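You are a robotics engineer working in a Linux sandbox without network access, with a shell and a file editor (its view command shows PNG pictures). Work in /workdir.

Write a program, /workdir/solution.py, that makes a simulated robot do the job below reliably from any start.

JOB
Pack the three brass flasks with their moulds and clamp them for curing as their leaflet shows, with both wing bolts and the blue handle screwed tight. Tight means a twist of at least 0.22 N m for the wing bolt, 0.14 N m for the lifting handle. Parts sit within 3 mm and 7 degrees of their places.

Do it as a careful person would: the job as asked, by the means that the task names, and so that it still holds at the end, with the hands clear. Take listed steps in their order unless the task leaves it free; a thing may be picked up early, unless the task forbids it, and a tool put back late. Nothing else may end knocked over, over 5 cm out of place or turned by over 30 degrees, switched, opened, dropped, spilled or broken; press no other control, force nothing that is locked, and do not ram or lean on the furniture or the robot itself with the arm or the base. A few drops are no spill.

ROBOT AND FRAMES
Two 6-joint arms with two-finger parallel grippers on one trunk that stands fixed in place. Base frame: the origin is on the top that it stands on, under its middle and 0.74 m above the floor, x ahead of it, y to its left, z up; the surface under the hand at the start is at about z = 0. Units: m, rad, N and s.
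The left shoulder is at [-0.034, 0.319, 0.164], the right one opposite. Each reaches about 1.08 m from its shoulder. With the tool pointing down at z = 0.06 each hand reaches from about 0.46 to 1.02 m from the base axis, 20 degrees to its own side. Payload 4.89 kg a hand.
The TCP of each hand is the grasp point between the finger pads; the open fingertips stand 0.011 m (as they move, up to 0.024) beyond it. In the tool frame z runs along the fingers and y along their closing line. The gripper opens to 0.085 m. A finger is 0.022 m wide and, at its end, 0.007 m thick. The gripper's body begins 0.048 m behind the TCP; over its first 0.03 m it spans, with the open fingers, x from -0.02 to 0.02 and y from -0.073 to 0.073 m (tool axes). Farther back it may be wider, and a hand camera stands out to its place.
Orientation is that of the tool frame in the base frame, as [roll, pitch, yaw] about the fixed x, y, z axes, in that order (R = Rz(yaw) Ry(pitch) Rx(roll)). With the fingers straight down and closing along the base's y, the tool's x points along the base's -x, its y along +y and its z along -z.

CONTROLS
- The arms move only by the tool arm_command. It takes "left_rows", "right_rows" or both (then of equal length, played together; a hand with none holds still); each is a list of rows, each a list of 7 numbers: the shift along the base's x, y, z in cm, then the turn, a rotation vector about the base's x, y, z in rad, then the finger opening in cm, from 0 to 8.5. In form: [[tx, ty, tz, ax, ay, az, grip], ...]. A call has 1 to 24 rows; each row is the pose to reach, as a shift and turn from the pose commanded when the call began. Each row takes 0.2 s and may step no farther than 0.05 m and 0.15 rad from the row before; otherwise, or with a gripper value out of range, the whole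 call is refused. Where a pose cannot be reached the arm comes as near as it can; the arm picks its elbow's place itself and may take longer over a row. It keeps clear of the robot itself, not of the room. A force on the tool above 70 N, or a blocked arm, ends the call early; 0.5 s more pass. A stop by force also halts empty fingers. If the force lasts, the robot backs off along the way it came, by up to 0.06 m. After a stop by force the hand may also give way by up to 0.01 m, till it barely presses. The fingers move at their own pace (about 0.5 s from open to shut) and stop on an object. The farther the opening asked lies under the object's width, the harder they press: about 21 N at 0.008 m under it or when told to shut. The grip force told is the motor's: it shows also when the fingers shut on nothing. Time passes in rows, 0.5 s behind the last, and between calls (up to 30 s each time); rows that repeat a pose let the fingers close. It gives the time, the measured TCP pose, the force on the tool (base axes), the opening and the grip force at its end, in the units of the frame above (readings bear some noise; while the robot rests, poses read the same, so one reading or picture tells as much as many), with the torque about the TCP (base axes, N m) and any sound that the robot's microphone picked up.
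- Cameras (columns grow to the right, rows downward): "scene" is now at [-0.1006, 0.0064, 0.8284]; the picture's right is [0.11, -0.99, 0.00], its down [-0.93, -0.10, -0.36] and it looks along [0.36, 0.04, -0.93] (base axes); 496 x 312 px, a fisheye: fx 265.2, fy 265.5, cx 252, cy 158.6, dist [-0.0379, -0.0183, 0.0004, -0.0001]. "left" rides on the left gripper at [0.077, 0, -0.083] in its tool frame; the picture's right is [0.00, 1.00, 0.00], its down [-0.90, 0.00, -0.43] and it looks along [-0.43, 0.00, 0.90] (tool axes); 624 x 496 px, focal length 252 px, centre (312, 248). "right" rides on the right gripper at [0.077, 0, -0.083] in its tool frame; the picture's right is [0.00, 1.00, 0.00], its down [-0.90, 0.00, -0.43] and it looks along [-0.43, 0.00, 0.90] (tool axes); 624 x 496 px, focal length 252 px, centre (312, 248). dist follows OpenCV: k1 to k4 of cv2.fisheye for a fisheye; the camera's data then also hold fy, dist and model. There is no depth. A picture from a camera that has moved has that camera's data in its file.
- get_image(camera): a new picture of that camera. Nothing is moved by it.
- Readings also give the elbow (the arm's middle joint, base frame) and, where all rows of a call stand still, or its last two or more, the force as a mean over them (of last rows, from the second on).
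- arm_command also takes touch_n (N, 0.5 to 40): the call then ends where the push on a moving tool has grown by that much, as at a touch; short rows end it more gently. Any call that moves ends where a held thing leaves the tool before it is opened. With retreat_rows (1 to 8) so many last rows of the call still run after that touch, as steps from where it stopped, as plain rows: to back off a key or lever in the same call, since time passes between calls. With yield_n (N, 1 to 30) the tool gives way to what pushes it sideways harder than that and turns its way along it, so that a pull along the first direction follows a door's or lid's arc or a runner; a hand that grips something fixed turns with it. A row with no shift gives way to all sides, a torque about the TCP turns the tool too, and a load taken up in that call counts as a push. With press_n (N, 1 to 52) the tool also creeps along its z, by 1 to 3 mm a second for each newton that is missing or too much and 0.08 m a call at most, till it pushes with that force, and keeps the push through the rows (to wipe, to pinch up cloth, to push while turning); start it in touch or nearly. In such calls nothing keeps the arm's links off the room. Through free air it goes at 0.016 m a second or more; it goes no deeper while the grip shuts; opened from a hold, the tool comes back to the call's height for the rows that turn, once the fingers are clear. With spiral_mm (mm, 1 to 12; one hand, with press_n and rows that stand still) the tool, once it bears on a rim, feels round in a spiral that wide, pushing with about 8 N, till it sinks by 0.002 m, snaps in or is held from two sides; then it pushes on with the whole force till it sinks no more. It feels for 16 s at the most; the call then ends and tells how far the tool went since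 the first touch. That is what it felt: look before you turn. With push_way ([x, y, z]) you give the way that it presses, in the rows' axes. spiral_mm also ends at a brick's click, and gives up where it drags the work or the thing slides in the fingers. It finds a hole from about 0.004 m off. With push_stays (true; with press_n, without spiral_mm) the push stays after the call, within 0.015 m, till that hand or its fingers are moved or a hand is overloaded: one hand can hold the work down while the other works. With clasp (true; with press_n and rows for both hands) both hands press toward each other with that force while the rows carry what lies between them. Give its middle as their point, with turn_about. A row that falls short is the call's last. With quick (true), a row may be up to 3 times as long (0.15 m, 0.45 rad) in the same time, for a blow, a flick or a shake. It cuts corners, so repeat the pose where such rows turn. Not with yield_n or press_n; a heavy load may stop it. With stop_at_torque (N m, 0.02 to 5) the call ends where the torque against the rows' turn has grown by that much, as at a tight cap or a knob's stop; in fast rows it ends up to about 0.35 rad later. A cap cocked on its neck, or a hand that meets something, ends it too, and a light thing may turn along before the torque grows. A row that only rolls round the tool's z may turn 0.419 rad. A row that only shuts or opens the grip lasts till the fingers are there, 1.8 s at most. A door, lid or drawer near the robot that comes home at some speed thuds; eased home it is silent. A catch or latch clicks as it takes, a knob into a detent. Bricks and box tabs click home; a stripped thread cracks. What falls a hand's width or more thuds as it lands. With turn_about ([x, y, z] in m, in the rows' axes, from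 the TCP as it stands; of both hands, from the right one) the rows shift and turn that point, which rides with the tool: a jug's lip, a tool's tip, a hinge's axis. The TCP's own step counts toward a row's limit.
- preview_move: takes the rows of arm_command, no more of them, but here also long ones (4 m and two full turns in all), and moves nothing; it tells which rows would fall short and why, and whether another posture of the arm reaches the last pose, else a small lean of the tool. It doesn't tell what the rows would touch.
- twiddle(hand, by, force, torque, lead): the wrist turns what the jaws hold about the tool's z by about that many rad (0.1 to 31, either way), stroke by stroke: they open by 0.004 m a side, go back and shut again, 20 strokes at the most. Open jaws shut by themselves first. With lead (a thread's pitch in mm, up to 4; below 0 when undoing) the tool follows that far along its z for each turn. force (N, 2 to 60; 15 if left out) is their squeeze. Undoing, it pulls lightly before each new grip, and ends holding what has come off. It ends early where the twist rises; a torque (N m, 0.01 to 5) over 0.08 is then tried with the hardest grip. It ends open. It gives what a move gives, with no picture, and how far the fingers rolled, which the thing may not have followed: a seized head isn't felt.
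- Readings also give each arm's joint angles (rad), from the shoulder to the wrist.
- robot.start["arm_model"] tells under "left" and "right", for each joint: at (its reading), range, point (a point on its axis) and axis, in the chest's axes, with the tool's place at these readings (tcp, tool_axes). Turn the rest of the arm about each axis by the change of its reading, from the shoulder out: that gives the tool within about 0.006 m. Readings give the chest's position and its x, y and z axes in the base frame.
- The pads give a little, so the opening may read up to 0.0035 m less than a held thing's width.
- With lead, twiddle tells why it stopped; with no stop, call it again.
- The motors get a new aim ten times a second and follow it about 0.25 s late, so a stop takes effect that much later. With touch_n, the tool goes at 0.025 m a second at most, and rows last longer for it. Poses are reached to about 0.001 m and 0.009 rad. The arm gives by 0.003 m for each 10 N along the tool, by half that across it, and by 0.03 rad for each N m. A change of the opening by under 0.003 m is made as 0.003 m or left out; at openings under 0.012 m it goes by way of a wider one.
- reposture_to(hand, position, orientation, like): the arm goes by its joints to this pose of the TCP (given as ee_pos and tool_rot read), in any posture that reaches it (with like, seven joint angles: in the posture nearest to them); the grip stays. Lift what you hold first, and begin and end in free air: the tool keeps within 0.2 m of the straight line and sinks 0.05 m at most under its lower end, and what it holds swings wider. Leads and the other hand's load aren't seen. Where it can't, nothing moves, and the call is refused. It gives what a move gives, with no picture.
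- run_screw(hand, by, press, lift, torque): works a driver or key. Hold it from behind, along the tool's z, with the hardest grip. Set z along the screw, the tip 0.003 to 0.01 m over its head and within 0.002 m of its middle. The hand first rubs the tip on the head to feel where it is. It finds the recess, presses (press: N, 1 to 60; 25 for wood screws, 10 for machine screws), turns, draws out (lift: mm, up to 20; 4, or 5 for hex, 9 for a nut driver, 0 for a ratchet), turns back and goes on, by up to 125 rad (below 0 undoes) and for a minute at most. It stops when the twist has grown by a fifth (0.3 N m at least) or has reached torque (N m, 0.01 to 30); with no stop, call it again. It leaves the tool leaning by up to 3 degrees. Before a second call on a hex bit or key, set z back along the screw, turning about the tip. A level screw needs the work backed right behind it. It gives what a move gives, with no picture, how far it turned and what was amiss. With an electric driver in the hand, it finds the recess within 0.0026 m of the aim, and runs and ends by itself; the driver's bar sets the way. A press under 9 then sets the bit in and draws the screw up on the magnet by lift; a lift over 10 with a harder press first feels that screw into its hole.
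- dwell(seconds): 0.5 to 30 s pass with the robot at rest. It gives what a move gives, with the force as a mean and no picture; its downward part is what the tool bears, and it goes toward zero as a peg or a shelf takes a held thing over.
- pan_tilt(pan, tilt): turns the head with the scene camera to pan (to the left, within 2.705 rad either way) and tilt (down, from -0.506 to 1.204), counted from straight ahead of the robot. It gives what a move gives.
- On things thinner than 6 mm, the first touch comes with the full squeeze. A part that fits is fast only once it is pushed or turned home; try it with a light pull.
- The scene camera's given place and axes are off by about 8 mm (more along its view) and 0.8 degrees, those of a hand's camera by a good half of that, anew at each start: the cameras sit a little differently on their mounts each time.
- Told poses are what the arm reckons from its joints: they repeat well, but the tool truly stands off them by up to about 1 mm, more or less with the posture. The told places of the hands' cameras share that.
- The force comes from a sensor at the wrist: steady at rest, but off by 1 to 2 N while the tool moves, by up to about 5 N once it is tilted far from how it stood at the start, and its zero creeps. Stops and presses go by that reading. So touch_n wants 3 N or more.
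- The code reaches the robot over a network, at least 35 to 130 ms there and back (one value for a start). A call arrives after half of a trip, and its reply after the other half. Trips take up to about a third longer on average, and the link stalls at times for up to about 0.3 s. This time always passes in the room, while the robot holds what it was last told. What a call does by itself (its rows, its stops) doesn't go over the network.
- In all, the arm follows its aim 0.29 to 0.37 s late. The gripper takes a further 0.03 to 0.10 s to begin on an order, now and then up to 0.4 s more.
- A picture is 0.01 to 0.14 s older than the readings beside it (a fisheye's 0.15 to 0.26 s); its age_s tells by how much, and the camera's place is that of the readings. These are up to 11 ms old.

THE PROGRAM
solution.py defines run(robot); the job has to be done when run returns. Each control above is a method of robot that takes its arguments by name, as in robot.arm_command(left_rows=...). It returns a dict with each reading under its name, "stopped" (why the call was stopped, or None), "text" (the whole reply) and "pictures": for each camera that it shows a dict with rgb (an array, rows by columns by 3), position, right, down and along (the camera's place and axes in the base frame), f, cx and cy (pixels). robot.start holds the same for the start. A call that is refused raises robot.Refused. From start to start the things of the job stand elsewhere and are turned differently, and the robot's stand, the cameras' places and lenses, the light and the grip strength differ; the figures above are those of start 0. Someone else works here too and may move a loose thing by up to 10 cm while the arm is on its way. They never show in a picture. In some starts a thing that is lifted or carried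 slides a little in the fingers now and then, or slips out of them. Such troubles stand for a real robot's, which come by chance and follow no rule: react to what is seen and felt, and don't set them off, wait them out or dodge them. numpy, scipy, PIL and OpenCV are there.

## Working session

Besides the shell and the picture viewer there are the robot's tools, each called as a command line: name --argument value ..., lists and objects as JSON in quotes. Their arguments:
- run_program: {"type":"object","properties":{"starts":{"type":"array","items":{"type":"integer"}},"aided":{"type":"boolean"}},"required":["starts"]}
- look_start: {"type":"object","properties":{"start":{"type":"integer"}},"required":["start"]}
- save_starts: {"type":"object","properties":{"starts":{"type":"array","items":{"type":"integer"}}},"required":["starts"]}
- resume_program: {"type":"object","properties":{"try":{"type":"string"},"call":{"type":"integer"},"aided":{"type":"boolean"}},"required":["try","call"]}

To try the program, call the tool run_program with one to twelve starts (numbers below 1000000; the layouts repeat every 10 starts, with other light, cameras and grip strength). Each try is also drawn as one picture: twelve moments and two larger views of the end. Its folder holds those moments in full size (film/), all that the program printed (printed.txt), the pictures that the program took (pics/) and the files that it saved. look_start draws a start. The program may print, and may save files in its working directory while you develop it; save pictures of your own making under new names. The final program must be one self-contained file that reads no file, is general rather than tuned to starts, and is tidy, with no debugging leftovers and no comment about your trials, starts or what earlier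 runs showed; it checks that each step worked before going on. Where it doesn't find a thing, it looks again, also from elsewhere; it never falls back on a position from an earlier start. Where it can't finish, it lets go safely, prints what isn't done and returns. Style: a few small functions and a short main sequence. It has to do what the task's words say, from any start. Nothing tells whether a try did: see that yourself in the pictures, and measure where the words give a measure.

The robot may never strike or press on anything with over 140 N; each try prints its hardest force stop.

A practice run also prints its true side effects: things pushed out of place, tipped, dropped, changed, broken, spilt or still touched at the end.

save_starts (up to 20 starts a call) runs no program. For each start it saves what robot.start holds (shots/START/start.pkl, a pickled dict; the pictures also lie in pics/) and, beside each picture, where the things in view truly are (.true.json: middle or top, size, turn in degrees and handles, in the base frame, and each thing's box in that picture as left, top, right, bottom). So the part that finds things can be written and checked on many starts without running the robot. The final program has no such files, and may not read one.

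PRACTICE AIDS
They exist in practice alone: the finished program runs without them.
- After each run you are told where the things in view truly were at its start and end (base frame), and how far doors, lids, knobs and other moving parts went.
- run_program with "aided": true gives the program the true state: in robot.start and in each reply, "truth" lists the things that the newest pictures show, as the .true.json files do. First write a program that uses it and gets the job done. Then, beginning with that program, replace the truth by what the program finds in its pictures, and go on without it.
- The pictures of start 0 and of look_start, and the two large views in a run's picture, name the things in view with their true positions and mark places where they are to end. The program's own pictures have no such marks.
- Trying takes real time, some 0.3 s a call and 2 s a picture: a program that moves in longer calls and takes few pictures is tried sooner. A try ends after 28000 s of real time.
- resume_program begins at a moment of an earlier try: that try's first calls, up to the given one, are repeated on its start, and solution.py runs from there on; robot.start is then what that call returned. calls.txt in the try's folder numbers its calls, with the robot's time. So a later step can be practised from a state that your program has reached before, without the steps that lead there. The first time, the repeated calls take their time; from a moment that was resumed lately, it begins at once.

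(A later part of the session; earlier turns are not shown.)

```bash
cd /workdir/runs; echo 60; grep -v "sight_load\|set_down\|stroke\|refit" 046_start60/log.txt | cut -c1-200 | grep -v "== [a-qs-z]" | head -150
```

```text
60
  16   25.0 recognise 6 views, missing []
  26   59.6 calibrate left [-3.9  2.2 10.1 -2.   5.   3.9  1.3] s 0.67
  36   92.8 calibrate right [-7.8 -2.1 -1.  -2.2  4.3  3.9 -0. ] s 0.41
  44  114.2 take lower half left cost 1.2 tilt 1 aside 0 w 0.0481 g 36.1
  51  125.1 insert lower half on seat [  0.   -0.5 179.5] on base [  0.   -0.5 179.5]
  58  139.4 take yellow mould left cost 0.9 tilt 1 aside 0 w 0.0384 g 28.8
  65  150.0 insert yellow mould on seat [   0.7   -0.7 -179.4] on base [ 0.7 -0.9  0.4]
  73  170.6 take upper half left cost 7.8 tilt 24 aside 0 w 0.0481 g 35.8
  82  190.5 insert upper half on seat [  0.6  -0.9 179.4] on base [ 0.6 -1.1 -0.8]
  89  205.6 take lid left cost 16.0 tilt 16 aside 0 w 0.0481 g 36.1
  96  216.0 insert lid on seat [  0.1   0.1 179.9] on base [  0.3  -0.3 179.6]
 102  228.5 take lower half left cost 0.9 tilt 1 aside 0 w 0.0481 g 36.1
 104  236.1    ! left stopped in row 6 (left hand): the held thing left the tool; the commanded pose is now the measured one [] [0.1, 0.2, -0.3]
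 104  236.1    play failed: the left hand does not hold its part miss [ -58.1    0.8  -19.8   -0.1   -0.1 -112.7] F [ 0.1  0.2 -0.3] at [ 232.  -141.5  115.8] q [1.04, 0.33, 1.8, 2.13, 1.57, 0.56] 
 104  236.1 insert  lower half  FAILED the left hand does not hold its part
 104  236.1 == recover
 136  309.8 examine lower half 4 views 0.76 at [ 228.1 -138.9   16.3] tilt 13 
 136  309.8 find_again lower half from [ 129.6 -121.8   -0. ] to [ 230.6 -139.1    5.6] tilt 13 fallen True 
 136  309.8 recover [('handl', [468.0, -371.0, 27.0], 0), ('lower', [231.0, -139.0, 6.0], 13)]
 142  327.9 take lower half left cost 4.6 tilt 12 aside 0 w 0.0481 g 36.1
 147  337.6 lay_down left at [250.2  17.6   0. ] tilt 0
 147  337.6 insert  lower half  FAILED the fallen lower half had to be laid down anew
 147  337.6 == recover
 177  408.6 examine lower half 4 views 0.78 at [250.9  17.2  10.6] tilt 0 
 177  408.6 find_again lower half from [250.2  17.6   0. ] to [250.9  17.2  -0. ] tilt 0 fallen False 
 177  408.6 recover [('handl', [468.0, -371.0, 27.0], 0)]
 183  423.5 take lower half left cost 0.3 tilt 1 aside 0 w 0.0481 g 36.5
 190  433.2 insert lower half on seat [  1.4   0.  179.4] on base [ 1.5 -0.1 -0.8]
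 196  443.0 take blue mould left cost 0.1 tilt 1 aside 0 w 0.0384 g 29.1
 203  453.4 insert blue mould on seat [ 0.4  0.1 -0.9] on base [ 1.2  0.1 -1.2]
 210  464.3 take upper half left cost 0.1 tilt 1 aside 0 w 0.0481 g 36.7
 217  474.1 insert upper half on seat [-0.1  0.1  0.5] on base [0.7 0.1 0.1]
 224  489.1 take lid left cost 1.6 tilt 8 aside 0 w 0.0481 g 36.7
 225  492.8    ! left stopped in row 14 (left hand): the held thing left the tool; the commanded pose is now the measured one [] [-0.5, 0.0, 1.0]
 225  492.8    play failed: the left hand does not hold its part miss [-0.3  0.6  0.8 -0.3 -0.1  0.2] F [-0.5  0.   1. ] at [ 256.  -139.6  205.9] q [0.97, 0.2, 1.76, 2.07, 1.48, -0.7] 
 225  492.8 insert  lid  FAILED the left hand does not hold its part
 225  492.8 == recover
 256  560.9 examine lid 4 views 0.75 at [ 156.2 -278.8    7.9] tilt 1 
 256  560.9 find_again lid from [ 355.4 -468.7    0. ] to [ 156.2 -278.8    0. ] tilt 0 fallen False 
 256  560.9 recover [('handl', [468.0, -371.0, 27.0], 0)]
 265  589.8 take pressure plate right cost 19.5 tilt 48 aside 0 w 0.0380 g 36.2
 284  624.8 take lid left cost 0.5 tilt 1 aside 0 w 0.0481 g 36.3
 291  634.5 insert lid on seat [ -0.   -0.  176.6] on base [  0.2  -0.  176.7]
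 297  644.1 take lower half left cost 0.0 tilt 1 aside 0 w 0.0481 g 36.5
 305  655.2 insert lower half on seat [ 1.  -1.2  0.6] on base [  1.1  -1.2 178.3]
 311  665.3 take pink mould left cost 0.9 tilt 8 aside 0 w 0.0384 g 29.1
 318  675.7 insert pink mould on seat [0.6 0.  0.4] on base [  1.   -0.5 179.7]
 324  685.1 take upper half left cost 0.1 tilt 1 aside 0 w 0.0481 g 36.3
 332  696.5 insert upper half on seat [ 0.4 -0.3  0.4] on base [  0.8  -0.8 179.6]
 339  707.1 take lid left cost 0.2 tilt 1 aside 0 w 0.0481 g 36.3
 346  716.9 insert lid on seat [0.4 0.9 0. ] on base [  0.7   0.6 179.9]
 346  716.9 == reach
 346  716.9 draw_in_reach 
 353  728.5 take pressure plate left cost 0.0 tilt 1 aside 0 w 0.0380 g 36.5
 361  740.6 insert pressure plate on seat [0.3 0.3 0.1] on base [   0.6    0.5 -179.9]
 367  751.3 take spring left cost 0.3 tilt 1 aside 0 w 0.0203 g 36.7
 369  755.0 sight_spring spring s 0.42/0.64 slid [-1.3 -0.1 -0.   0.   0. ] 
 373  763.0    ! left stopped in row 2 (left hand): it sank and bears again, or is held from two sides; the commanded pose is now the measured one ['the left tool went since the first touch: [-0.0007,
 376  765.6 insert spring on seat [  0.4   0.1 -61.4] on base [ -3.4 -58.7 118.5]
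 382  775.5 take spring left cost 0.0 tilt 1 aside 0 w 0.0207 g 30.5
 385  779.5 sight_spring spring s 0.48/0.49 slid [ 0.2 -0.2 -0.   0.   0. ] 
 390  786.0 insert spring on seat [  0.7  -0.3 -61.7] on base [  5.7  60.6 118. ]
 397  797.4 take handle left cost 7.9 tilt 8 aside 0 w 0.0340 g 28.8
 405  808.6 insert handle on seat [  0.4  -1.1 -31.7] on base [  1.6   1.  147.7]
 407  812.8 find_screw handle s 0.74 moved [-0.6  0.1 -7.2] 
 477  903.5 tighten handle 0.22 
 486  922.2 find_screw handle s 0.75 moved [ 0.6  0.2 56.7] 
 499  940.5 square_up pressure plate handle 
 505  950.9    ! left stopped in row 5 (left hand): the held thing left the tool; the commanded pose is now the measured one [] [-0.4, -0.6, -0.4]
 505  950.9    play failed: the left hand does not hold its part miss [-0.3  0.4 -1.7 -0.   0.   0.2] F [-0.4 -0.6 -0.4] at [ 473.8 -320.4  216. ] q [0.9, 0.94, 0.54, 1.5, 1.57, -0.86] 
 505  950.9 take  wing bolt  FAILED the left hand does not hold its part
 505  950.9 insert  wing bolt  FAILED the left hand does not hold its part
 505  950.9 == recover
 539 1031.8 examine wing bolt 4 views 0.28 at [ 254.7 -176.    14.7] tilt 91 
 549 1072.3 examine wing bolt 4 views 0.45 at [ 475.  -320.9   72.7] tilt 3 
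 559 1108.8 examine wing bolt 4 views 0.29 at [293.7 -83.8 123.5] tilt 1 
 569 1150.5 examine wing bolt 4 views 0.24 at [441.6 250.7  57.5] tilt 35 
 596 1274.9 examine wing bolt 4 views 0.30 at [509.8 335.8   9.2] tilt 84 
 616 1369.1 find_again  wing bolt  FAILED the wing bolt is not to be found
 616 1369.1 recover  FAILED the wing bolt is not to be found
 616 1369.1 == recover
 648 1473.8 examine wing bolt 4 views 0.27 at [ 255.  -170.4   14.9] tilt 92 
 657 1510.3 examine wing bolt 4 views 0.46 at [ 474.9 -320.7   72.9] tilt 4 
 667 1544.2 examine wing bolt 4 views 0.29 at [293.6 -83.8 123.3] tilt 1 
 686 1622.6 examine wing bolt 4 views 0.33 at [576.9 326.6  29.9] tilt 69 
 724 1805.5 examine wing bolt 4 views 0.30 at [534.5 321.8  62.4] tilt 124 
 724 1805.5 find_again  wing bolt  FAILED the wing bolt is not to be found
 724 1805.5 recover  FAILED the wing bolt is not to be found
 724 1805.5 == recover
 755 1897.2 examine wing bolt 4 views 0.28 at [ 258.2 -139.5   13.9] tilt 90 
 766 1936.1 examine wing bolt 4 views 0.44 at [ 475.5 -320.8   72.5] tilt 4 
 775 1968.5 examine wing bolt 4 views 0.27 at [293.6 -83.5 124.6] tilt 2 
 784 2006.2 examine wing bolt 4 views 0.26 at [443.1 252.3  56.1] tilt 33 
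 811 2122.3 examine wing bolt 4 views 0.33 at [ 254.5 -121.    24.6] tilt 89 
 831 2224.4 examine wing bolt 4 views 0.28 at [593.3 275.   53.3] tilt 113 
 849 2305.0 examine wing bolt 4 views 0.39 at [551.1 317.3  31.7] tilt 86 
 849 2305.0 find_again  wing bolt  FAILED the wing bolt is not to be found
 849 2305.0 recover  FAILED the wing bolt is not to be found
 849 2305.0 == recover
 881 2397.4 examine wing bolt 4 views 0.26 at [ 258.2 -137.8   14.3] tilt 90 
 891 2437.7 examine wing bolt 4 views 0.44 at [ 474.9 -320.9   72.4] tilt 3 
 901 2474.0 examine wing bolt 4 views 0.29 at [277.8 -92.3  63.8] tilt 17 
 916 2523.9 examine wing bolt 4 views 0.29 at [551.5 319.7  18.7] tilt 93 
 944 2646.5 examine wing bolt 4 views 0.35 at [ 255.  -117.4   21.8] tilt 92 
 965 2750.4 examine wing bolt 4 views 0.33 at [ 252.6 -148.    21.1] tilt 91 
 973 2787.0 find_again  wing bolt  FAILED the wing bolt is not to be found
 973 2787.0 recover  FAILED the wing bolt is not to be found
 973 2787.0 == recover
1006 2896.6 examine wing bolt 4 views 0.29 at [ 258.1 -138.4   14.3] tilt 90 
1017 2938.7 examine wing bolt 4 views 0.44 at [ 475.2 -320.7   72.6] tilt 4 
1026 2973.4 examine wing bolt 4 views 0.28 at [294.7 -84.1 121.1] tilt 4 
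1045 3055.4 examine wing bolt 4 views 0.25 at [441.6 254.9  58.3] tilt 33 
1064 3135.4 examine wing bolt 4 views 0.33 at [568.9 308.3  57.3] tilt 31 
1086 3235.6 examine wing bolt 4 views 0.26 at [510.1 292.2  55. ] tilt 39 
1105 3319.4 examine wing bolt 4 views 0.33 at [534.  320.8  33.9] tilt 93 
1105 3319.4 find_again  wing bolt  FAILED the wing bolt is not to be found
1105 3319.4 recover  FAILED the wing bolt is not to be found
1105 3319.4 == recover
1137 3412.8 examine wing bolt 4 views 0.29 at [ 255.2 -175.    13.9] tilt 90 
1146 3451.9 examine wing bolt 4 views 0.47 at [ 474.9 -320.8   72.6] tilt 3 
1146 3451.9 find_again wing bolt from [ 476.9 -323.3    4.6] to [ 478.3 -319.5    4.4] tilt 3 fallen False 
1146 3451.9 recover [('wing ', [478.0, -320.0, 4.0], 3)]
1146 3451.9 tighten handle 0.22 
1153 3480.3 square_up pressure plate handle 
1159 3491.1 take wing bolt left cost 5.1 tilt 24 aside 0 w 0.0441 g 29.0
1170 3516.2 sight_bolt left s 0.57 change [-0.4  2.8  0.2  1.6  0.1  0. ] other right 
1177 3527.8 insert wing bolt on seat [  0.4   4.5 179.8] on base [  5.5  64.3 179.8]
1183 3537.8 take wing bolt left cost 3.2 tilt 3 aside 0 w 0.0435 g 29.0
1193 3561.3 sight_bolt left s 0.55 change [-0.7  2.6  0.   1.   0.3  0. ] other right 
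1200 3572.9 insert wing bolt on seat [   0.7   -1.7 -179.5] on base [  -4.4  -61.5 -179.5]
1202 3577.1 find_screw wing bolt s 0.63 moved [-1.1 -4.6 -0. ] 
1313 3714.8 tighten wing bolt 0.14 
1315 3719.4 find_screw wing bolt s 0.56 moved [-1.5  1.6 -0.1] 
1407 3841.2 tighten wing bolt 0.32 
1409 3846.8 find_screw wing bolt s 0.54 moved [-0.2 -0.4 -0.2] 
1421 3861.4 tighten wing bolt 0.32 
1423 3867.9 end
```

```bash
cd /workdir/runs; for r in 046_start60 046_start67; do echo $r; sed -n '/insert pressure plate/,/square_up/p' $r/log.txt | grep "stroke\|find_screw\|refit\|insert handle" | cut -c1-170 | tail -32; done; cd ../dev; grep -l "examine\|confirmed" t*.py
```

```text
046_start60
 363  744.3 refit 0.5 spring+0 s 0.91 moved [-0.3 -0.3 -1.5] 
 369  755.0 refit 0.3 pressure plate+0 s 0.73 moved [0.2 0.8 0. ] 
 376  765.6 refit 0.3 pressure plate+0 s 0.75 moved [-0.3 -0.3 -0.1] 
 376  765.6 refit 0.4 spring+0 s 0.88 moved [ 0.1 -0.2 -1.6] 
 378  769.1 refit 0.5 spring+0 s 0.90 moved [-0.6 -0.1 -1.8] 
 385  779.5 refit 0.3 pressure plate+1 s 0.65 moved [ 0.   0.1 -0.2] 
 390  786.0 refit 0.3 pressure plate+1 s 0.69 moved [-0.  -0.1  0. ] 
 390  786.0 refit 0.4 spring+0 s 0.89 moved [ 0.6 -0.4 -1.7] 
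 393  791.0 refit 0.5 handle+0 s 0.72 moved [-1.6  0.1  0.2] 
 400  801.5 refit 0.3 pressure plate+2 s 0.61 moved [-0.2 -0.1 -0.4] 
 405  808.6 refit 0.3 pressure plate+2 s 0.58 moved [0.9 1.2 0.1] 
 405  808.6 refit 0.4 handle+0 s 0.74 moved [ 1.3  0.  -1.7] 
 405  808.6 insert handle on seat [  0.4  -1.1 -31.7] on base [  1.6   1.  147.7]
 407  812.8 find_screw handle s 0.74 moved [-0.6  0.1 -7.2] 
 416  825.1 stroke left handle 3.14 0.22 1 idle 1/-1 2 at [ 291.9 -141.4  217.2] F [-1.5  1.   9.6] w 34.0 g 29
 423  834.9 stroke left handle 3.14 0.22 1 idle 1/0 2 at [ 292.2 -141.6  216.8] F [-1.1  0.8  9.6] w 34.0 g 29
 430  844.6 stroke left handle 3.14 0.22 1 idle 0/-2 2 at [ 292.  -141.5  216.3] F [ 0.7 -0.4  8.8] w 34.0 g 29
 437  854.5 stroke left handle 3.14 0.22 1 idle -1/1 4 at [ 291.5 -141.3  214.9] F [-0.2  1.   7.2] w 34.0 g 29
 444  864.0 stroke left handle 3.14 0.22 1 idle -1/-1 2 at [ 292.4 -140.9  214. ] F [-0.5  0.5  7.4] w 34.0 g 29
 451  873.8 stroke left handle 3.14 0.22 1 idle -2/-3 2 at [ 292.1 -141.2  213.6] F [-0.4  1.1  7.7] w 34.0 g 29
 458  883.5 stroke left handle 3.14 0.22 1 idle -1/0 2 at [ 292.2 -141.3  213. ] F [ 2.2 -1.3  7.1] w 34.0 g 29
 475  901.1 stroke left handle 3.14 0.22 0 idle -2/-2 3 4 1 2 1 1 2 3 16 20 24 at [ 292.  -141.4  212.8] F [-2.3  3.5 22.2] w 34.0 g 29
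 484  917.6 refit 0.3 base+0 s 0.53 moved [-0.9 -0.  -0.8] 
 484  917.6 refit 0.3 pressure plate+3 s 0.52 moved [ 0.7 -1.1  0.1] 
 486  922.2 find_screw handle s 0.75 moved [ 0.6  0.2 56.7] 
 499  940.5 refit 0.3 base+0 s 0.52 moved [0.2 0.1 0.1] 
 499  940.5 refit 0.3 pressure plate+3 s 0.52 moved [ 1.1  0.5 -0.6] 
046_start67
 265  552.6 refit 0.5 spring+0 s 0.91 moved [-0.2 -0.2  2. ] 
 271  561.9 refit 0.3 pressure plate+0 s 0.73 moved [-0.  -1.3 -0. ] 
 278  572.3 refit 0.3 pressure plate+0 s 0.77 moved [ 0.  -0.6  0.5] 
 278  572.3 refit 0.4 spring+0 s 0.89 moved [ 0.2 -0.9 -0.2] 
 281  576.6 refit 0.5 spring+0 s 0.85 moved [-0.2  0.5  1.8] 
 287  586.6 refit 0.3 pressure plate+1 s 0.56 moved [-0.2  1.1 -0.1] 
 294  612.2 refit 0.3 pressure plate+1 s 0.57 moved [ 4.4  0.7 -4.4] 
 294  612.2 refit 0.4 spring+0 s 0.82 moved [-0.5 -0.8  2. ] 
 297  620.3 refit 0.5 handle+0 s 0.76 moved [-0.7  0.9 -2.4] 
 304  632.2 refit 0.3 pressure plate+2 s 0.59 moved [-0.1 -0.7  0.4] 
 309  639.5 refit 0.3 pressure plate+2 s 0.65 moved [0.2 0.6 0.2] 
 309  639.5 refit 0.4 handle+0 s 0.73 moved [ 0.1 -0.3  1.4] 
 309  639.5 insert handle on seat [  -0.    -0.9 -148.8] on base [   4.5   -1.2 -152.4]
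 311  641.8 find_screw handle s 0.77 moved [ -0.3   0.2 -42.5] 
 320  655.0 stroke left handle 3.14 0.22 1 idle 0/0 3 at [ 301.3 -155.6  217. ] F [-1.3  0.2  9. ] w 33.5 g 42
 327  665.8 stroke left handle 3.14 0.22 1 idle -2/-1 2 at [ 301.5 -155.7  216. ] F [-0.8  1.1  6.3] w 33.5 g 42
 334  676.5 stroke left handle 3.14 0.22 1 idle 0/-2 1 at [ 301.3 -155.7  215.2] F [-0.3  1.6  6.2] w 33.5 g 42
 341  687.2 stroke left handle 3.14 0.22 1 idle 0/-2 2 at [ 301.4 -155.8  214.7] F [ 0.1 -2.   5.5] w 33.5 g 42
 348  698.3 stroke left handle 3.14 0.22 1 idle -1/-1 2 at [ 301.1 -155.5  214. ] F [-0.8  1.5  6.4] w 33.5 g 42
 355  709.2 stroke left handle 3.14 0.22 1 idle -1/-2 1 at [ 301.7 -155.8  213.4] F [-0.4 -1.4  5.7] w 33.5 g 42
 362  720.0 stroke left handle 3.14 0.22 1 idle -1/-2 1 at [ 301.3 -156.   212.7] F [-0.7  2.1  6.1] w 33.5 g 42
 377  737.1 stroke left handle 3.14 0.22 0 idle -2/-2 1 1 2 2 0 1 0 3 22 at [ 301.8 -156.1  212.3] F [-2.   0.5 21. ] w 33.5 g 42
 386  753.6 refit 0.3 base+0 s 0.58 moved [-0.1  0.1  0.1] 
 386  753.6 refit 0.3 pressure plate+3 s 0.53 moved [ 0.2 -1.  -0.3] 
 388  758.3 find_screw handle s 0.72 moved [ 0.7  0.2 37.8] 
 401  777.3 refit 0.3 base+0 s 0.57 moved [-0.1 -0.2 -0.1] 
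 401  777.3 refit 0.3 pressure plate+3 s 0.53 moved [ 0.8 -0.2 -0.5] 
t68.py
t75.py
t77.py
t81.py
```

```bash
cd /workdir/dev; wc -l p*.py hooks.py; cat p3_vision.py
```

```text
   157 p1_geometry.py
   142 p2_shapes.py
   391 p3_vision.py
   262 p4_motion.py
   175 p5_survey.py
   701 p6_job.py
    18 probe2.py
    18 probe_body.py
   125 hooks.py
  1989 total


# ---------------------------------------------------------------- seeing

CAMERA = shift(0.0768, 0, -0.0831) @ turn("y", -0.4443) @ turn("z", np.pi / 2)

# How far a pose is trusted before a fit: shifts and turns along the thing's own axes.
UPRIGHT = np.array([0.005, 0.005, 1e-5, 1e-4, 1e-4, 0.1])
LEANING = np.array([0.004, 0.004, 2e-4, 0.02, 0.02, 0.1])
AS_GRIPPED = np.array([0.004, 5e-4, 1e-5, 0.005, 1e-4, 0.005])
SLID = np.array([5e-5, 5e-4, 0.004, 0.005, 1e-4, 0.005])
SWUNG = np.array([0.004, 5e-4, 1e-5, 0.005, 0.1, 0.005])
SLIPPED = np.array([0.004, 5e-4, 0.004, 0.005, 0.1, 0.005])
TUMBLED = np.array([0.006, 0.006, 0.006, 0.2, 0.2, 0.2])
MOUNT = np.array([0.008, 0.008, 0.008, 0.015, 0.015, 0.015, 0.001])


def gleam(colours, width):
    """Brings out what is narrow and brighter than its surroundings, as a steel rod is."""
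    disc = cv2.getStructuringElement(cv2.MORPH_ELLIPSE, (width, width))
    return cv2.morphologyEx(cv2.GaussianBlur(colours[..., 0].copy(), (0, 0), 0.8), cv2.MORPH_TOPHAT, disc)


def told_pose(picture):
    pose = shift(*picture["position"])
    pose[:3, :3] = Rotation.from_matrix(np.c_[picture["right"], picture["down"], picture["along"]]).as_matrix()
    return pose


class View:
    """A picture of a hand camera. `mount` is its arm's correction: six for the camera, one for the table's height."""

    def __init__(self, picture, mount, opening, camera=CAMERA):
        self.focus, self.centre, self.mount = picture["f"], np.array([picture["cx"], picture["cy"]]), mount
        self.told, self.camera = told_pose(picture), camera
        self.clear = np.zeros(picture["rgb"].shape[:2], "u1")
        self.clear[4:-4, 4:-4] = 1
        spheres = hand_spheres(opening)
        for point, radius in zip(apply(inv(camera @ twist(mount)), spheres[:, :3]), spheres[:, 3]):
            if point[2] > radius + 0.005:
                pixel = np.int32(self.centre + self.focus * point[:2] / point[2])
                cv2.circle(self.clear, pixel.tolist(), int(self.focus * radius / point[2]) + 2, 0, -1)
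        rgb = np.log(cv2.GaussianBlur(picture["rgb"].astype("f4"), (0, 0), 0.6) + 12)
        red, green, blue = cv2.split(rgb - np.median(rgb[::4, ::4][self.clear[::4, ::4] > 0], axis=0))
        self.colours = np.dstack([(red + green + blue) / 3, (red - blue) * 1.2, (red + blue - 2 * green) * 0.6])
        self.highlights = {RED: np.maximum(np.exp(red) - 1.1 * np.exp(green), 0), STEEL: gleam(self.colours, 13)}

    def highlight(self, colour):
        """A picture in which what has a colour is bright."""
        if colour not in self.highlights:
            self.highlights[colour] = 0.4 * self.colours @ unit(np.multiply(colour, [1e-4, 1, 1])).astype("f4")
        return self.highlights[colour]

    @property
    def pose(self):
        return shift(z=self.mount[6]) @ self.told @ twist(self.mount)

    @property
    def tool(self):
        return shift(z=self.mount[6]) @ self.told @ inv(self.camera)

    def pixels(self, points):
        local = apply(inv(self.pose), points)
        return (self.centre + self.focus * local[..., :2] / np.maximum(local[..., 2:], 1e-3)).astype("f4")

    def shows(self, points):
        return cv2.remap(self.clear, np.atleast_2d(self.pixels(points))[None], None, cv2.INTER_NEAREST)[0] > 0


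def hidden(solids, points, eye, skin):
    """Which points have a solid, thinned by skin, between them and the eye."""
    near = solids[..., :3] @ points.T + solids[..., 3:] + skin
    far = (solids[..., :3] @ eye + solids[..., 3] + skin)[..., None]
    crossing = near / np.where(near == far, 1e-12, near - far)
    enter = np.where(near > 0, np.where(far > 0, 2, crossing), 0).max(1)
    leave = np.where(far > 0, np.where(near > 0, -1, crossing), 1).min(1)
    return (enter < leave).any(0)


def facing(edges, rays):
    """Which edges show along the rays to the eye, if nothing hides them."""
    one, other = ((rays * edges[:, k:k + 3]).sum(1) > 1e-6 for k in (6, 9))
    return np.where(edges[:, 12] > 0, one ^ other, one | other)


def visible_edges(view, thing, scene):
    """The indices of the thing's edge points that the view should show."""
    edges, eye = thing.kind.edges, view.pose[:3, 3]
    own_eye = apply(inv(thing.pose), eye)
    points = thing.points
    index = np.flatnonzero(facing(edges, own_eye - edges[:, :3]) & view.shows(points))
    index = index[~hidden(thing.kind.solids, edges[index, :3], own_eye, 3e-4)]
    ray = unit(eye - points.mean(0))
    for other in scene:
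        if other is not thing and len(index) and norm(np.cross(other.place - points.mean(0), ray)) < 0.2:
            index = index[~hidden(other.solids, points[index], eye, 2e-4)]
    return index


def match_edges(view, thing, points, tangents, reach):
    """Looks across each edge for a step in colour; gives the normals, the steps' offsets and their strengths."""
    pixels, kind = view.pixels(points), thing.kind
    along = unit(view.pixels(points + tangents * MM) - pixels)
    across = along[:, ::-1] * [1, -1]
    steps = np.arange(-reach - 1, reach + 1.01, 0.5)
    grid = pixels[:, None, None] + steps[:, None, None] * across[:, None, None] \
        + np.array([[-1.5], [0], [1.5]]) * along[:, None, None]
    image = view.highlight(kind.colour) if kind.by_outline else view.colours
    samples = cv2.remap(image, grid.reshape(len(points), -1, 2).astype("f4"), None, cv2.INTER_CUBIC,
                        borderMode=cv2.BORDER_REPLICATE).reshape(*grid.shape[:3], -1).mean(2)
    rises, inward = samples[:, 2:] - samples[:, :-2], np.sign(((view.pixels(thing.middle) - pixels) * across).sum(1))
    slope = np.maximum(rises[..., 0] * inward[:, None], 0) if kind.by_outline else norm(rises, axis=2)
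    before, here, after, steps = slope[:, :-2], slope[:, 1:-1], slope[:, 2:], steps[2:-2]
    peaks = here * ((here >= before) & (here > after))
    best = np.arange(len(points)), np.argmax(np.sqrt(peaks) * np.exp(-0.8 * (steps / reach) ** 2), axis=1)
    between = (before - after)[best] / np.minimum((before - 2 * here + after)[best], -1e-6)
    return across, steps[best[1]] + 0.25 * np.clip(between, -1, 1), peaks[best]


def matches(view, thing, index, reach):
    """Offsets (px) and strengths of the picture's edges, and how they change with the thing's pose and the mount."""
    own, camera = thing.kind.edges[index], view.pose
    points = apply(thing.pose, own[:, :3])
    across, offsets, strengths = match_edges(view, thing, points, own[:, 3:6] @ thing.pose[:3, :3].T, reach)
    local = apply(inv(camera), points)
    in_camera = np.c_[across, -(across * local[:, :2]).sum(1) / local[:, 2]] * view.focus / local[:, 2:]
    in_base = in_camera @ camera[:3, :3].T
    in_thing = in_base @ thing.pose[:3, :3]
    return offsets, strengths, np.c_[in_thing, np.cross(own[:, :3] - thing.kind.points.mean(0), in_thing),
                                     -in_camera, -np.cross(local, in_camera), -in_base[:, 2]]


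def fit(views, things, trust, scene=(), reaches=(7, 7, 5, 4, 3, 2, 2), mount=None):
    """Moves the things, and the camera's mount if given, till their edges lie on those in the views."""
    starts, count = [thing.pose for thing in things], 6 * len(things)
    stiffness = np.r_[np.tile(trust, len(things)), MOUNT * (1e-6 if mount is None else 1)] ** -2.0
    state = np.r_[np.zeros(count), np.zeros(7) if mount is None else mount]
    for turn_no, reach in enumerate(reaches):
        if turn_no % 3 == 0:
            seen = [(view, k, visible_edges(view, thing, scene)) for view in views for k, thing in enumerate(things)]
        normal, pull = np.diag(stiffness), -stiffness * state
        for view, k, index in seen:
            if len(index) >= 8:
                offsets, strengths, slopes = matches(view, things[k], index, reach)
                weights = strengths ** 2 / (strengths ** 2 + 0.05 ** 2) / (1 + (offsets / (0.3 * reach)) ** 2)
                columns = np.r_[6 * k:6 * k + 6, count:count + 7]
                normal[np.ix_(columns, columns)] += slopes.T @ (slopes * weights[:, None])
                pull[columns] += slopes.T @ (weights * offsets)
        state += np.linalg.solve(normal, pull)
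        for thing, start, step in zip(things, starts, state[:count].reshape(-1, 6)):
            middle = thing.kind.points.mean(0)
            thing.pose = start @ shift(*middle) @ twist(step) @ shift(*-middle)
        if mount is not None:
            mount[:] = state[count:]


def fit_mount(views, things, scene, mount):
    """Fits a camera's mount together with some things, over and over till it has settled."""
    for _ in range(5):
        before = mount.copy()
        fit(views, things, UPRIGHT, scene, (12, 12, 9, 9, 7, 6, 5, 4, 3, 2, 2), mount)
        if np.abs(mount - before).max() < 0.0005:
            break


def support(views, thing, scene=()):
    """The share of the thing's edges that the views bear out, 0 to 1; near views count most."""
    found = total = 0.0
    for view in views:
        index = visible_edges(view, thing, scene)
        if len(index) >= 8:
            offsets, strengths, slopes = matches(view, thing, index, 2)
            weights = (slopes[:, :3] ** 2).sum(1)
            found += weights @ (np.minimum(strengths / 0.06, 1) * np.exp(-offsets ** 2))
            total += weights.sum()
    return found / max(total, 1e-9)


# ---------------------------------------------------------------- finding

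CELL = 0.002
TABLE = np.stack(np.meshgrid(np.arange(0.0, 0.68, CELL), np.arange(-0.82, 0.32, CELL), indexing="ij"), axis=-1)


def mosaic(views, height):
    """The views seen from above at a height and blended: colours, and edges as doubled-angle vectors."""
    points = np.dstack([TABLE, np.full(TABLE.shape[:2], height)])
    total, weights = 0.0, 1e-3
    for view in views:
        pixels, rays = view.pixels(points), view.pose[:3, 3] - points
        colours = cv2.remap(view.colours, pixels, None, cv2.INTER_LINEAR)
        dx, dy = (cv2.Sobel(colours, cv2.CV_32F, *order, scale=0.125) for order in ((0, 1), (1, 0)))
        edges = np.dstack([(dx ** 2 - dy ** 2).sum(2), (2 * dx * dy).sum(2)])
        edges /= (dx ** 2 + dy ** 2).sum(2, keepdims=True) + 0.03 ** 2
        weight = cv2.remap(view.clear, pixels, None, cv2.INTER_NEAREST) * (rays[..., 2] / (rays ** 2).sum(2)) ** 6
        total, weights = total + np.dstack([colours, edges]) * weight[..., None], weights + weight
    blend = (total / weights[..., None]).astype("f4")
    return blend[..., :3], cv2.GaussianBlur(blend[..., 3:], (0, 0), 0.9)


def correlate(image, points, values):
    """For each cell, the mean of image x values at the points around it."""
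    cells = np.round(points / CELL).astype(int)
    half = np.abs(cells).max()
    kernel = np.zeros((2 * half + 1, 2 * half + 1), "f4")
    np.add.at(kernel, tuple((cells + half).T), values / len(points))
    return cv2.filter2D(image, -1, kernel, borderType=cv2.BORDER_CONSTANT)


def proposals(views, kind, rest, count):
    """The likeliest poses of a kind that lies as `rest` does, each with how well its colour agrees."""
    edges = kind.edges[facing(kind.edges, rest[2, :3]) & ~hidden(kind.solids, kind.points, 9 * rest[2, :3], 3e-4)]
    points, tangents = apply(rest, edges[:, :3]), edges[:, 3:6] @ rest[:3, :3].T
    radii = norm(points[:, :2], axis=1)
    height = points[radii.argmax(), 2]
    level = np.abs(points[:, 2] - height) < 0.008
    points, angles = points[level, :2], 2 * np.arctan2(tangents[level, 1], tangents[level, 0])
    colours, steps = mosaic(views, height)
    spread = np.r_[0.4, [0.12 + 0.22 * norm(kind.colour[1:])] * 2]
    alike = np.exp(-0.5 * (((colours - kind.colour) / spread) ** 2).sum(2)).astype("f4")
    if kind is silhouette(BOLT):
        alike *= np.minimum(gleam(colours, 7) / 0.12, 1)
    step = np.pi if kind.is_round and rest[2, 2] > 0.9 else min(0.008 / radii.max(), 0.3)
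    scores, tints, yaws = [], [], np.arange(0, np.pi, step / 2 if kind is silhouette(BOLT) else step)
    for yaw in yaws:
        turned = points @ turn("z", yaw)[:2, :2].T
        tint = correlate(alike, turned * 0.92, 1.0)
        if not kind.is_round:
            middle = correlate(alike, turned * 0.3, 1.0)
            tint *= 1 - middle if kind.hollow else np.sqrt(np.abs(middle))
        outline = correlate(steps[..., 0].copy(), turned, -np.cos(angles + 2 * yaw)) \
            + correlate(steps[..., 1].copy(), turned, -np.sin(angles + 2 * yaw))
        scores.append(outline * tint)
        tints.append(tint)
    scores = np.array(scores)
    best = scores.max(0)
    peaks = np.argwhere((best == cv2.dilate(best, np.ones((15, 15)))) & (best > 0.02))
    found = []
    for i, j in sorted(peaks, key=lambda cell: -best[tuple(cell)])[:count]:
        k = scores[:, i, j].argmax()
        found.append((Thing(kind, shift(*TABLE[i, j]) @ turn("z", yaws[k] - np.pi) @ rest), tints[k][i, j]))
    return found


IN_RACK = {HANDLE: shift(z=0.027), BOLT: shift(z=0.004)}


def identify(views, kinds):
    """Finds things of the listed kinds; each place goes to the kind that fits it best. Bolts may hide the handle in some views."""
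    rated = []
    for kind in dict.fromkeys(kinds):
        for some in [[view] for view in views] if kind is HANDLE else [views]:
            for thing, tint in proposals(some, kind, IN_RACK.get(kind, np.eye(4)), 7 if kind.colour[1] > 0.7 else 4):
                fit(views, [thing], UPRIGHT, reaches=(5, 5, 4, 3, 2))
                rated.append((support(views, thing) * min(1.0, tint / 0.45), thing))
    found, wanted = [], list(kinds)
    for score, thing in sorted(rated, key=lambda pair: -pair[0]):
        if score > 0.33 and thing.kind in wanted and all(norm((thing.place - other.place)[:2]) > 0.025 for other in found):
            found.append(thing)
            wanted.remove(thing.kind)
    return found


def standing(kind):
    """The trust in the pose of a part that stands upright; a bolt may lean in its hole."""
    return LEANING if kind is BOLT else UPRIGHT


def best_fit(views, kind, poses, trust, scene):
    """The thing that the views bear out best, fitted from each of the poses, and its support."""
    things = [Thing(kind, pose) for pose in poses]
    for thing in things:
        fit(views, [thing], trust, scene)
    return max(((thing, support(views, thing, scene)) for thing in things), key=lambda pair: pair[1])


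def resting(kind, attitude):
    """The pose in which a part lies on the table in some attitude, with its middle over the origin."""
    return shift(*-apply(attitude, kind.middle)[:2], -apply(attitude, kind.points)[:, 2].min()) @ attitude


def rating(views, thing, scene):
    """The thing's support, less the share of it that would lie under the table or on other things' edges.

    It counts the less, the more of it other things would hide.
    """
    points = thing.points[::2]
    is_taken = cdist(points, np.vstack([other.points for other in scene])).min(1) < 0.002
    shown, whole = (sum(len(visible_edges(view, thing, covers)) for view in views) for covers in (scene, ()))
    return support(views, thing, scene) * min(1.0, 2.5 * shown / (whole + 1)) - np.mean(is_taken | (points[:, 2] < -0.001))


def guesses(views, kind, poses, scene, earlier):
    """Where a part may be, best first: at one of the poses, or lying anyhow where earlier views showed no such thing."""
    shape, levels = silhouette(kind), (0, 0.017, 0.034, poses[-1][2, 3])
    things = [Thing(shape, pose) for pose in poses]
    for attitude, z in itertools.product((np.eye(4), turn("y", np.pi / 2), turn("x", np.pi / 2)), levels):
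        things += [thing for thing, _ in proposals(views, shape, shift(z=z) @ resting(shape, attitude), 8)]
    scores = {}
    for k, thing in enumerate(things):
        fit(views, [thing], TUMBLED, reaches=(9, 7, 5, 4, 3, 2))
        scores[thing] = rating(views, thing, scene) - (0.1 if k < len(poses) else support(earlier, thing))
    return [Thing(kind, thing.pose) for thing in sorted(things, key=scores.get, reverse=True)]


KICKS = np.random.default_rng(0).normal(size=(60, 6))


def refined(views, thing, scene, kicks, reaches):
    """Fits a thing, and again after each of some kicks to the best pose so far; gives the best and its rating."""
    half, best = np.ptp(thing.kind.body, axis=(0, 1)) / 2, -np.inf
    scale = np.r_[0.003 + 0.12 * half, 0.012 / np.hypot(half[[1, 0, 0]], half[[2, 2, 1]])]
    for kick in [np.zeros(6), *kicks * scale]:
        trial = Thing(thing.kind, thing.nudged(twist(kick)))
        fit(views, [trial], TUMBLED, scene, reaches)
        if (score := rating(views, trial, scene)) > best:
            thing, best = trial, score
    return thing, best


def doubt(views, thing):
    """How much speaks against a part's top being where the pose has it, for parts whose edges do not tell."""
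    if thing.kind not in MOULDS:
        return float(thing.pose[2, 2] < {UPPER: 0, SPRING: 0, BOLT: -0.7}.get(thing.kind, -np.inf))
    teeth, colour = apply(thing.pose, np.linspace((-0.006, 0, 0.022), (0.006, 0, 0.022), 5)), thing.kind.colour
    tints = [cv2.remap(view.highlight(colour), view.pixels(teeth)[None], None, cv2.INTER_LINEAR).mean() for view in views
             if unit(view.pose[:3, 3] - thing.place) @ thing.pose[:3, 2] > 0.2 and view.shows(teeth).all()]
    return np.median(tints) / (0.4 * norm(colour[1:])) - 0.55 if tints else 0.0


def variants(guess, body):
    """Poses from which to fit a part, given its silhouette's; a bolt's wings may be anywhere, and it may lean in its hole."""
    if guess.kind is not BOLT:
        return [guess.pose, body.pose]
    leaning = [guess.nudged(twist([-0.03 * y, 0.03 * x, 0.004, x, y, 0])) for x, y in circle(4 * DEG, count=8)]
    shafts = [guess.pose, *leaning, *(body.nudged(shift(z=z * MM)) for z in range(-42, 43, 6))]
    return [shaft @ turn("z", spin * DEG) for shaft in shafts for spin in range(0, 180, 30)]


def examine(views, guess, scene):
    """Finds how a part lies from near views: first its silhouette, then which way up it is. Gives it and its rating."""
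    kind, sides = guess.kind, []
    body, _ = refined(views, Thing(silhouette(kind), guess.pose), scene, KICKS, (12, 8, 5, 3, 2, 2))
    for flip in (np.eye(4), turn("x", np.pi)):
        starts = [Thing(kind, Thing(kind, pose).nudged(flip)) for pose in variants(guess, body)]
        start, _ = max((refined(views, start, scene, KICKS[:0], (3, 3, 2)) for start in starts), key=lambda pair: pair[1])
        sides.append(refined(views, start, scene, 0.2 * KICKS[:12], (4, 3, 2, 2)))
    return max(sides, key=lambda pair: pair[1] - doubt(views, pair[0]))


def settled(views, seen, heights, scene):
    """A part as it was seen to lie, but upright on the table, in the rack or at one of some heights if that fits as well."""
    kind, least = seen.kind, support(views, seen, scene) - 0.06
    for z in [IN_RACK[kind][2, 3], *heights, seen.place[2]] if kind in IN_RACK else [0, *heights]:
        upright, leaning = shift(*seen.middle[:2], z) @ turn("z", heading(seen.pose)), shift(z=z - seen.place[2]) @ seen.pose
        thing, score = best_fit(views, kind, [leaning if kind is BOLT else upright], standing(kind), scene)
        tilt, miss = norm(seen.pose[:3, 2] - UP), abs(z - seen.place[2])
        if tilt < 2.5 * DEG and miss < 0.0018 or score > least and tilt < 11 * DEG and miss < 0.006:
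            return thing
    return Thing(kind, seen.pose, has_fallen=True)


def rack_round(views, handle):
    """The grey rack shows poorly from afar, so it is sought round the blue handle that stands in its middle."""
    poses = [shift(*handle.place[:2]) @ turn("z", -yaw) for yaw in np.arange(0, np.pi, 10 * DEG)]
    return best_fit(views, RACK, poses, UPRIGHT * [0.3, 0.3, 1, 1, 1, 1], [handle])


def steps_across(brightness, frame, gaps, along):
    """How the table's brightness changes along a frame's x, on a grid in that frame."""
    x, y = np.meshgrid(gaps, along, indexing="ij")
    cells = ((apply(frame, np.dstack([x, y, 0 * x]))[..., :2] - TABLE[0, 0]) / CELL).astype("f4")
    band = cv2.remap(brightness, cells[..., ::-1], None, cv2.INTER_LINEAR, borderMode=cv2.BORDER_REPLICATE)
    return band[2:] - band[:-2]


def boundary(brightness, middle, yaws, least):
    """The nearest long straight edge on the table beyond `least`, as a frame on it with x pointing outward."""
    gaps, along = np.arange(least, least + 0.25, CELL), np.arange(-0.14, 0.14, 0.005)
    frames = [shift(*middle) @ turn("z", yaw) for yaw in yaws]
    steps = [np.abs(np.median(steps_across(brightness, frame, gaps, along), axis=1)) for frame in frames]
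    strongest = np.max(steps, axis=0)
    peaks = np.flatnonzero((strongest > 0.5 * strongest.max()) & (strongest >= np.roll(strongest, -1)))
    return frames[np.argmax(steps, axis=0)[peaks[0]]] @ shift(x=gaps[peaks[0] + 1])


def right_end(brightness, frame, length):
    """The y in its frame at which an edge of some length begins that has something bright behind it."""
    along = np.arange(-length, length, CELL)
    steps = np.clip(steps_across(brightness, frame, (-0.006, 0, 0.006), along)[0], 0, 0.15)
    return along[np.convolve(steps, np.ones(round(length / CELL)), "valid").argmax()]
```

```bash
cd /workdir/dev; cat p5_survey.py
```

```text
# ---------------------------------------------------------------- surveying

KIT = [BASE, PLATE, HANDLE, *MOULDS, *FLASK * 3, SPRING, SPRING]
BOARD_WIDTH = 0.42
OVERVIEW = [shift(0.3, y, z) @ pointing_down(yaw * DEG, tilt * DEG) for y, z, yaw, tilt in (
    (0.12, 0.3, 90, 0), (-0.08, 0.3, 90, 0), (-0.27, 0.3, 90, 0), (-0.41, 0.28, 90, 20), (-0.26, 0.28, 170, 0), (0, 0.28, 180, 0))]
ANGLES = [(180, 0), (180, 25), (90, 25), (90, -20), (20, 15), (270, 20), (270, -20), (135, 0), (225, 0)]
ASLANT = [(180, 20), (120, 25), (60, 20), (240, 20), (0, 10), (180, 0), (90, 0), (270, 0)]


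def vantages(place, distance=0.25, angles=ANGLES):
    """Tool poses from which the camera sees a place from many sides."""
    sight = apply(CAMERA, np.array([0, -0.14, 1]) * distance)
    return [shift(*place) @ pointing_down(yaw * DEG, tilt * DEG) @ shift(*-sight) for yaw, tilt in angles]


def views_from(bench, arm, poses, count=6):
    """Views from the first of the poses that the arm can get to."""
    rest(bench, bench.other(arm))
    views = []
    for pose in poses:
        with contextlib.suppress(NoWay):
            if len(views) < count:
                travel(bench, arm, pose, -0.002 if arm.load else 0.012)
                views.append(arm.look())
    if not views:
        raise NoWay(f"the {arm.side} camera cannot be brought to look")
    return views


def views_of_stack(bench, count):
    """Views of the stack from aslant."""
    middle = np.r_[bench.packed[0].place[:2], max(part.place[2] for part in bench.packed) * 0.7]
    return views_from(bench, bench.left, vantages(middle, 0.28, ASLANT), count)


def wider_views(bench, views):
    """The views, and then time and again with more from further places."""
    yield views
    for arm, y in ((bench.left, -0.25), (bench.left, 0.05), (bench.right, -0.4), (bench.left, -0.1)):
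        with contextlib.suppress(NoWay):
            views = views + views_from(bench, arm, vantages([0.3, y, 0], 0.36), 4)
        yield views


def fence(bench):
    """A solid over the unknown things that lie to the left of every part seen so far."""
    bench.left_edge = max(bench.left_edge, *(thing.points[:, 1].max() for thing in bench.things))
    frame = shift(y=bench.left_edge + 0.012) @ turn("z", np.pi / 2)
    return ridge(frame, [(0, 0), (900, 0), (900, 140), (40, 140)], high=-200)


def room_round(bench, views):
    """The table, the wall on the right, the leaflet's board ahead, and the fence on the left."""
    brightness, middle = mosaic(views, 0.0)[0][..., 0].copy(), bench.packed[0].place[:2]
    x, y = (np.vstack([part.points for part in bench.things if part.kind in KIT])[:, :2] - middle).T
    wall = boundary(brightness, middle + [0.09, 0], [-np.pi / 2], -y.min())
    board = boundary(brightness, middle + [0, 0.08], np.arange(-6, 6.1, 0.75) * DEG, x.max() - 0.015)
    end = right_end(brightness, board, BOARD_WIDTH) - 0.02
    return [floor(0.0), ridge(wall, WALL),
            ridge(board, [(0, 0), (500, 0), (500, 270), (143, 270)], low=end / MM), fence(bench)]


def calibrate(bench, arm, views=()):
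    """Finds how the camera sits on the hand, from views of the flat parts from several sides; gives all the views."""
    views = [*views, *views_from(bench, arm, vantages(bench.packed[0].place), 5)]
    scene = [copy.copy(thing) for thing in bench.things]
    flat = [thing for thing in scene if thing.kind in (BASE, PLATE, *FLASK)]
    fit(views, flat, UPRIGHT * 0.001, scene, (12, 9, 7, 6, 5, 4), arm.mount)
    fit_mount(views, flat, scene, arm.mount)
    if np.median([support(views, thing, scene) for thing in flat]) < 0.5:
        arm.mount[:] = 0
        raise Failed(f"the {arm.side} camera could not be calibrated")
    return views


def missing(things):
    wanted = [*KIT, BOLT, BOLT]
    for thing in things:
            wanted.remove(thing.kind)
    return wanted


def recognise(views):
    """The things that the views show, on the table and in the rack."""
    things = identify(views, KIT)
    for handle in [thing for thing in things if thing.kind is HANDLE]:
        rack, _ = rack_round(views, handle)
        things.append(rack)
        for x in RACK_HOLES:
            bolt, score = best_fit(views, BOLT, [rack.pose @ shift(x * MM) @ IN_RACK[BOLT]], LEANING, things)
            things += [bolt] * int(score > 0.35)
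    return things


def find_kit(bench, views):
    for more_views in wider_views(bench, views):
        things = recognise(more_views)
        if not missing(things):
            return things
    raise Failed(f"the {missing(things)[0].name} is not to be found")


def unfold(bench):
    """Brings the arms out of the postures that they start in."""
    travel(bench, bench.left, OVERVIEW[0])
    bench.right.sweep(bench.right.joints, READY)


def survey(bench):
    """Finds the kit and the room round it, and calibrates both hand cameras."""
    arm = bench.left
    views = bench.first_views = views_from(bench, arm, OVERVIEW)
    anchors = [thing for kind in (BASE, PLATE, UPPER, *MOULDS[1:])
               for thing, _ in proposals(views, kind, np.eye(4), KIT.count(kind))]
    fit_mount(views, anchors, anchors, arm.mount)
    bench.things = find_kit(bench, views)
    bench.packed = bench.loose(BASE)
    bench.room = room_round(bench, views)
    views = calibrate(bench, arm, views)
    for thing in bench.things:
        fit(views, [thing], standing(thing.kind), bench.things)
    calibrate(bench, bench.right)


def find_stack(bench, views):
    """Finds the base with all that is packed on it, where it stood or elsewhere."""
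    moves = [base.pose @ inv(bench.packed[0].pose) for base, _ in proposals(views, BASE, np.eye(4), 3)]
    stack, _ = best_fit(views, as_one(bench.packed), [np.eye(4), *moves], UPRIGHT, [])
    for part in bench.packed:
        part.pose = stack.pose @ part.pose


def is_still_there(bench, views, thing):
    seen, score = best_fit(views, thing.kind, [thing.pose], standing(thing.kind), bench.without(thing).things)
    return score > 0.33 and norm(seen.middle - thing.middle) < 0.005


def look_closely(bench, guess):
    """Near views from several sides of something that may be there; the right arm helps out where the left gets few."""
    scene, views = copy.copy(bench), []
    scene.things = [*bench.things, guess]
    poses = [pose for distance in (0.22, 0.28) for pose in vantages(guess.middle, distance, ASLANT)]
    for arm in bench.arms:
        with contextlib.suppress(NoWay):
            views += views_from(scene, arm, poses, 4 - len(views)) if len(views) < 3 else []
    return views


def confirmed(bench, guess, heights):
    """A part as near views show it to lie where it is guessed; or None. What has fallen cannot have been there before."""
    near = look_closely(bench, guess)
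    if len(near) > 1:
        seen, score = examine(near, guess, bench.things)
        seen = settled(near, seen, heights, bench.things)
        if score > 0.47 and (not seen.has_fallen or score > support(bench.first_views, seen) + 0.13):
            return seen


def find_again(bench, thing, views):
    """Finds a part that fell or was moved: at the likeliest place, else where it was or should go, else farther afield."""
    others, poses, tried = bench.without(thing), [thing.pose, bench.next_seat], []
    heights = [pose[2, 3] for pose in poses[int(thing.has_fallen):]]
    for more_views in wider_views(bench, views):
        likely = [guess for guess in guesses(more_views, thing.kind, poses, others.things, bench.first_views)
                  if all((solid @ np.r_[guess.middle, 1]).max() > 0 for solid in bench.room[1:-1])]
        for guess in [*likely[:1], *(Thing(thing.kind, pose) for pose in poses), *likely[1:4]]:
            if all(norm(guess.middle - place) > 0.015 for place in tried):
                tried.append(guess.middle)
                if seen := confirmed(others, guess, heights):
                    return seen
    raise Failed(f"the {thing.kind.name} is not to be found")
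```

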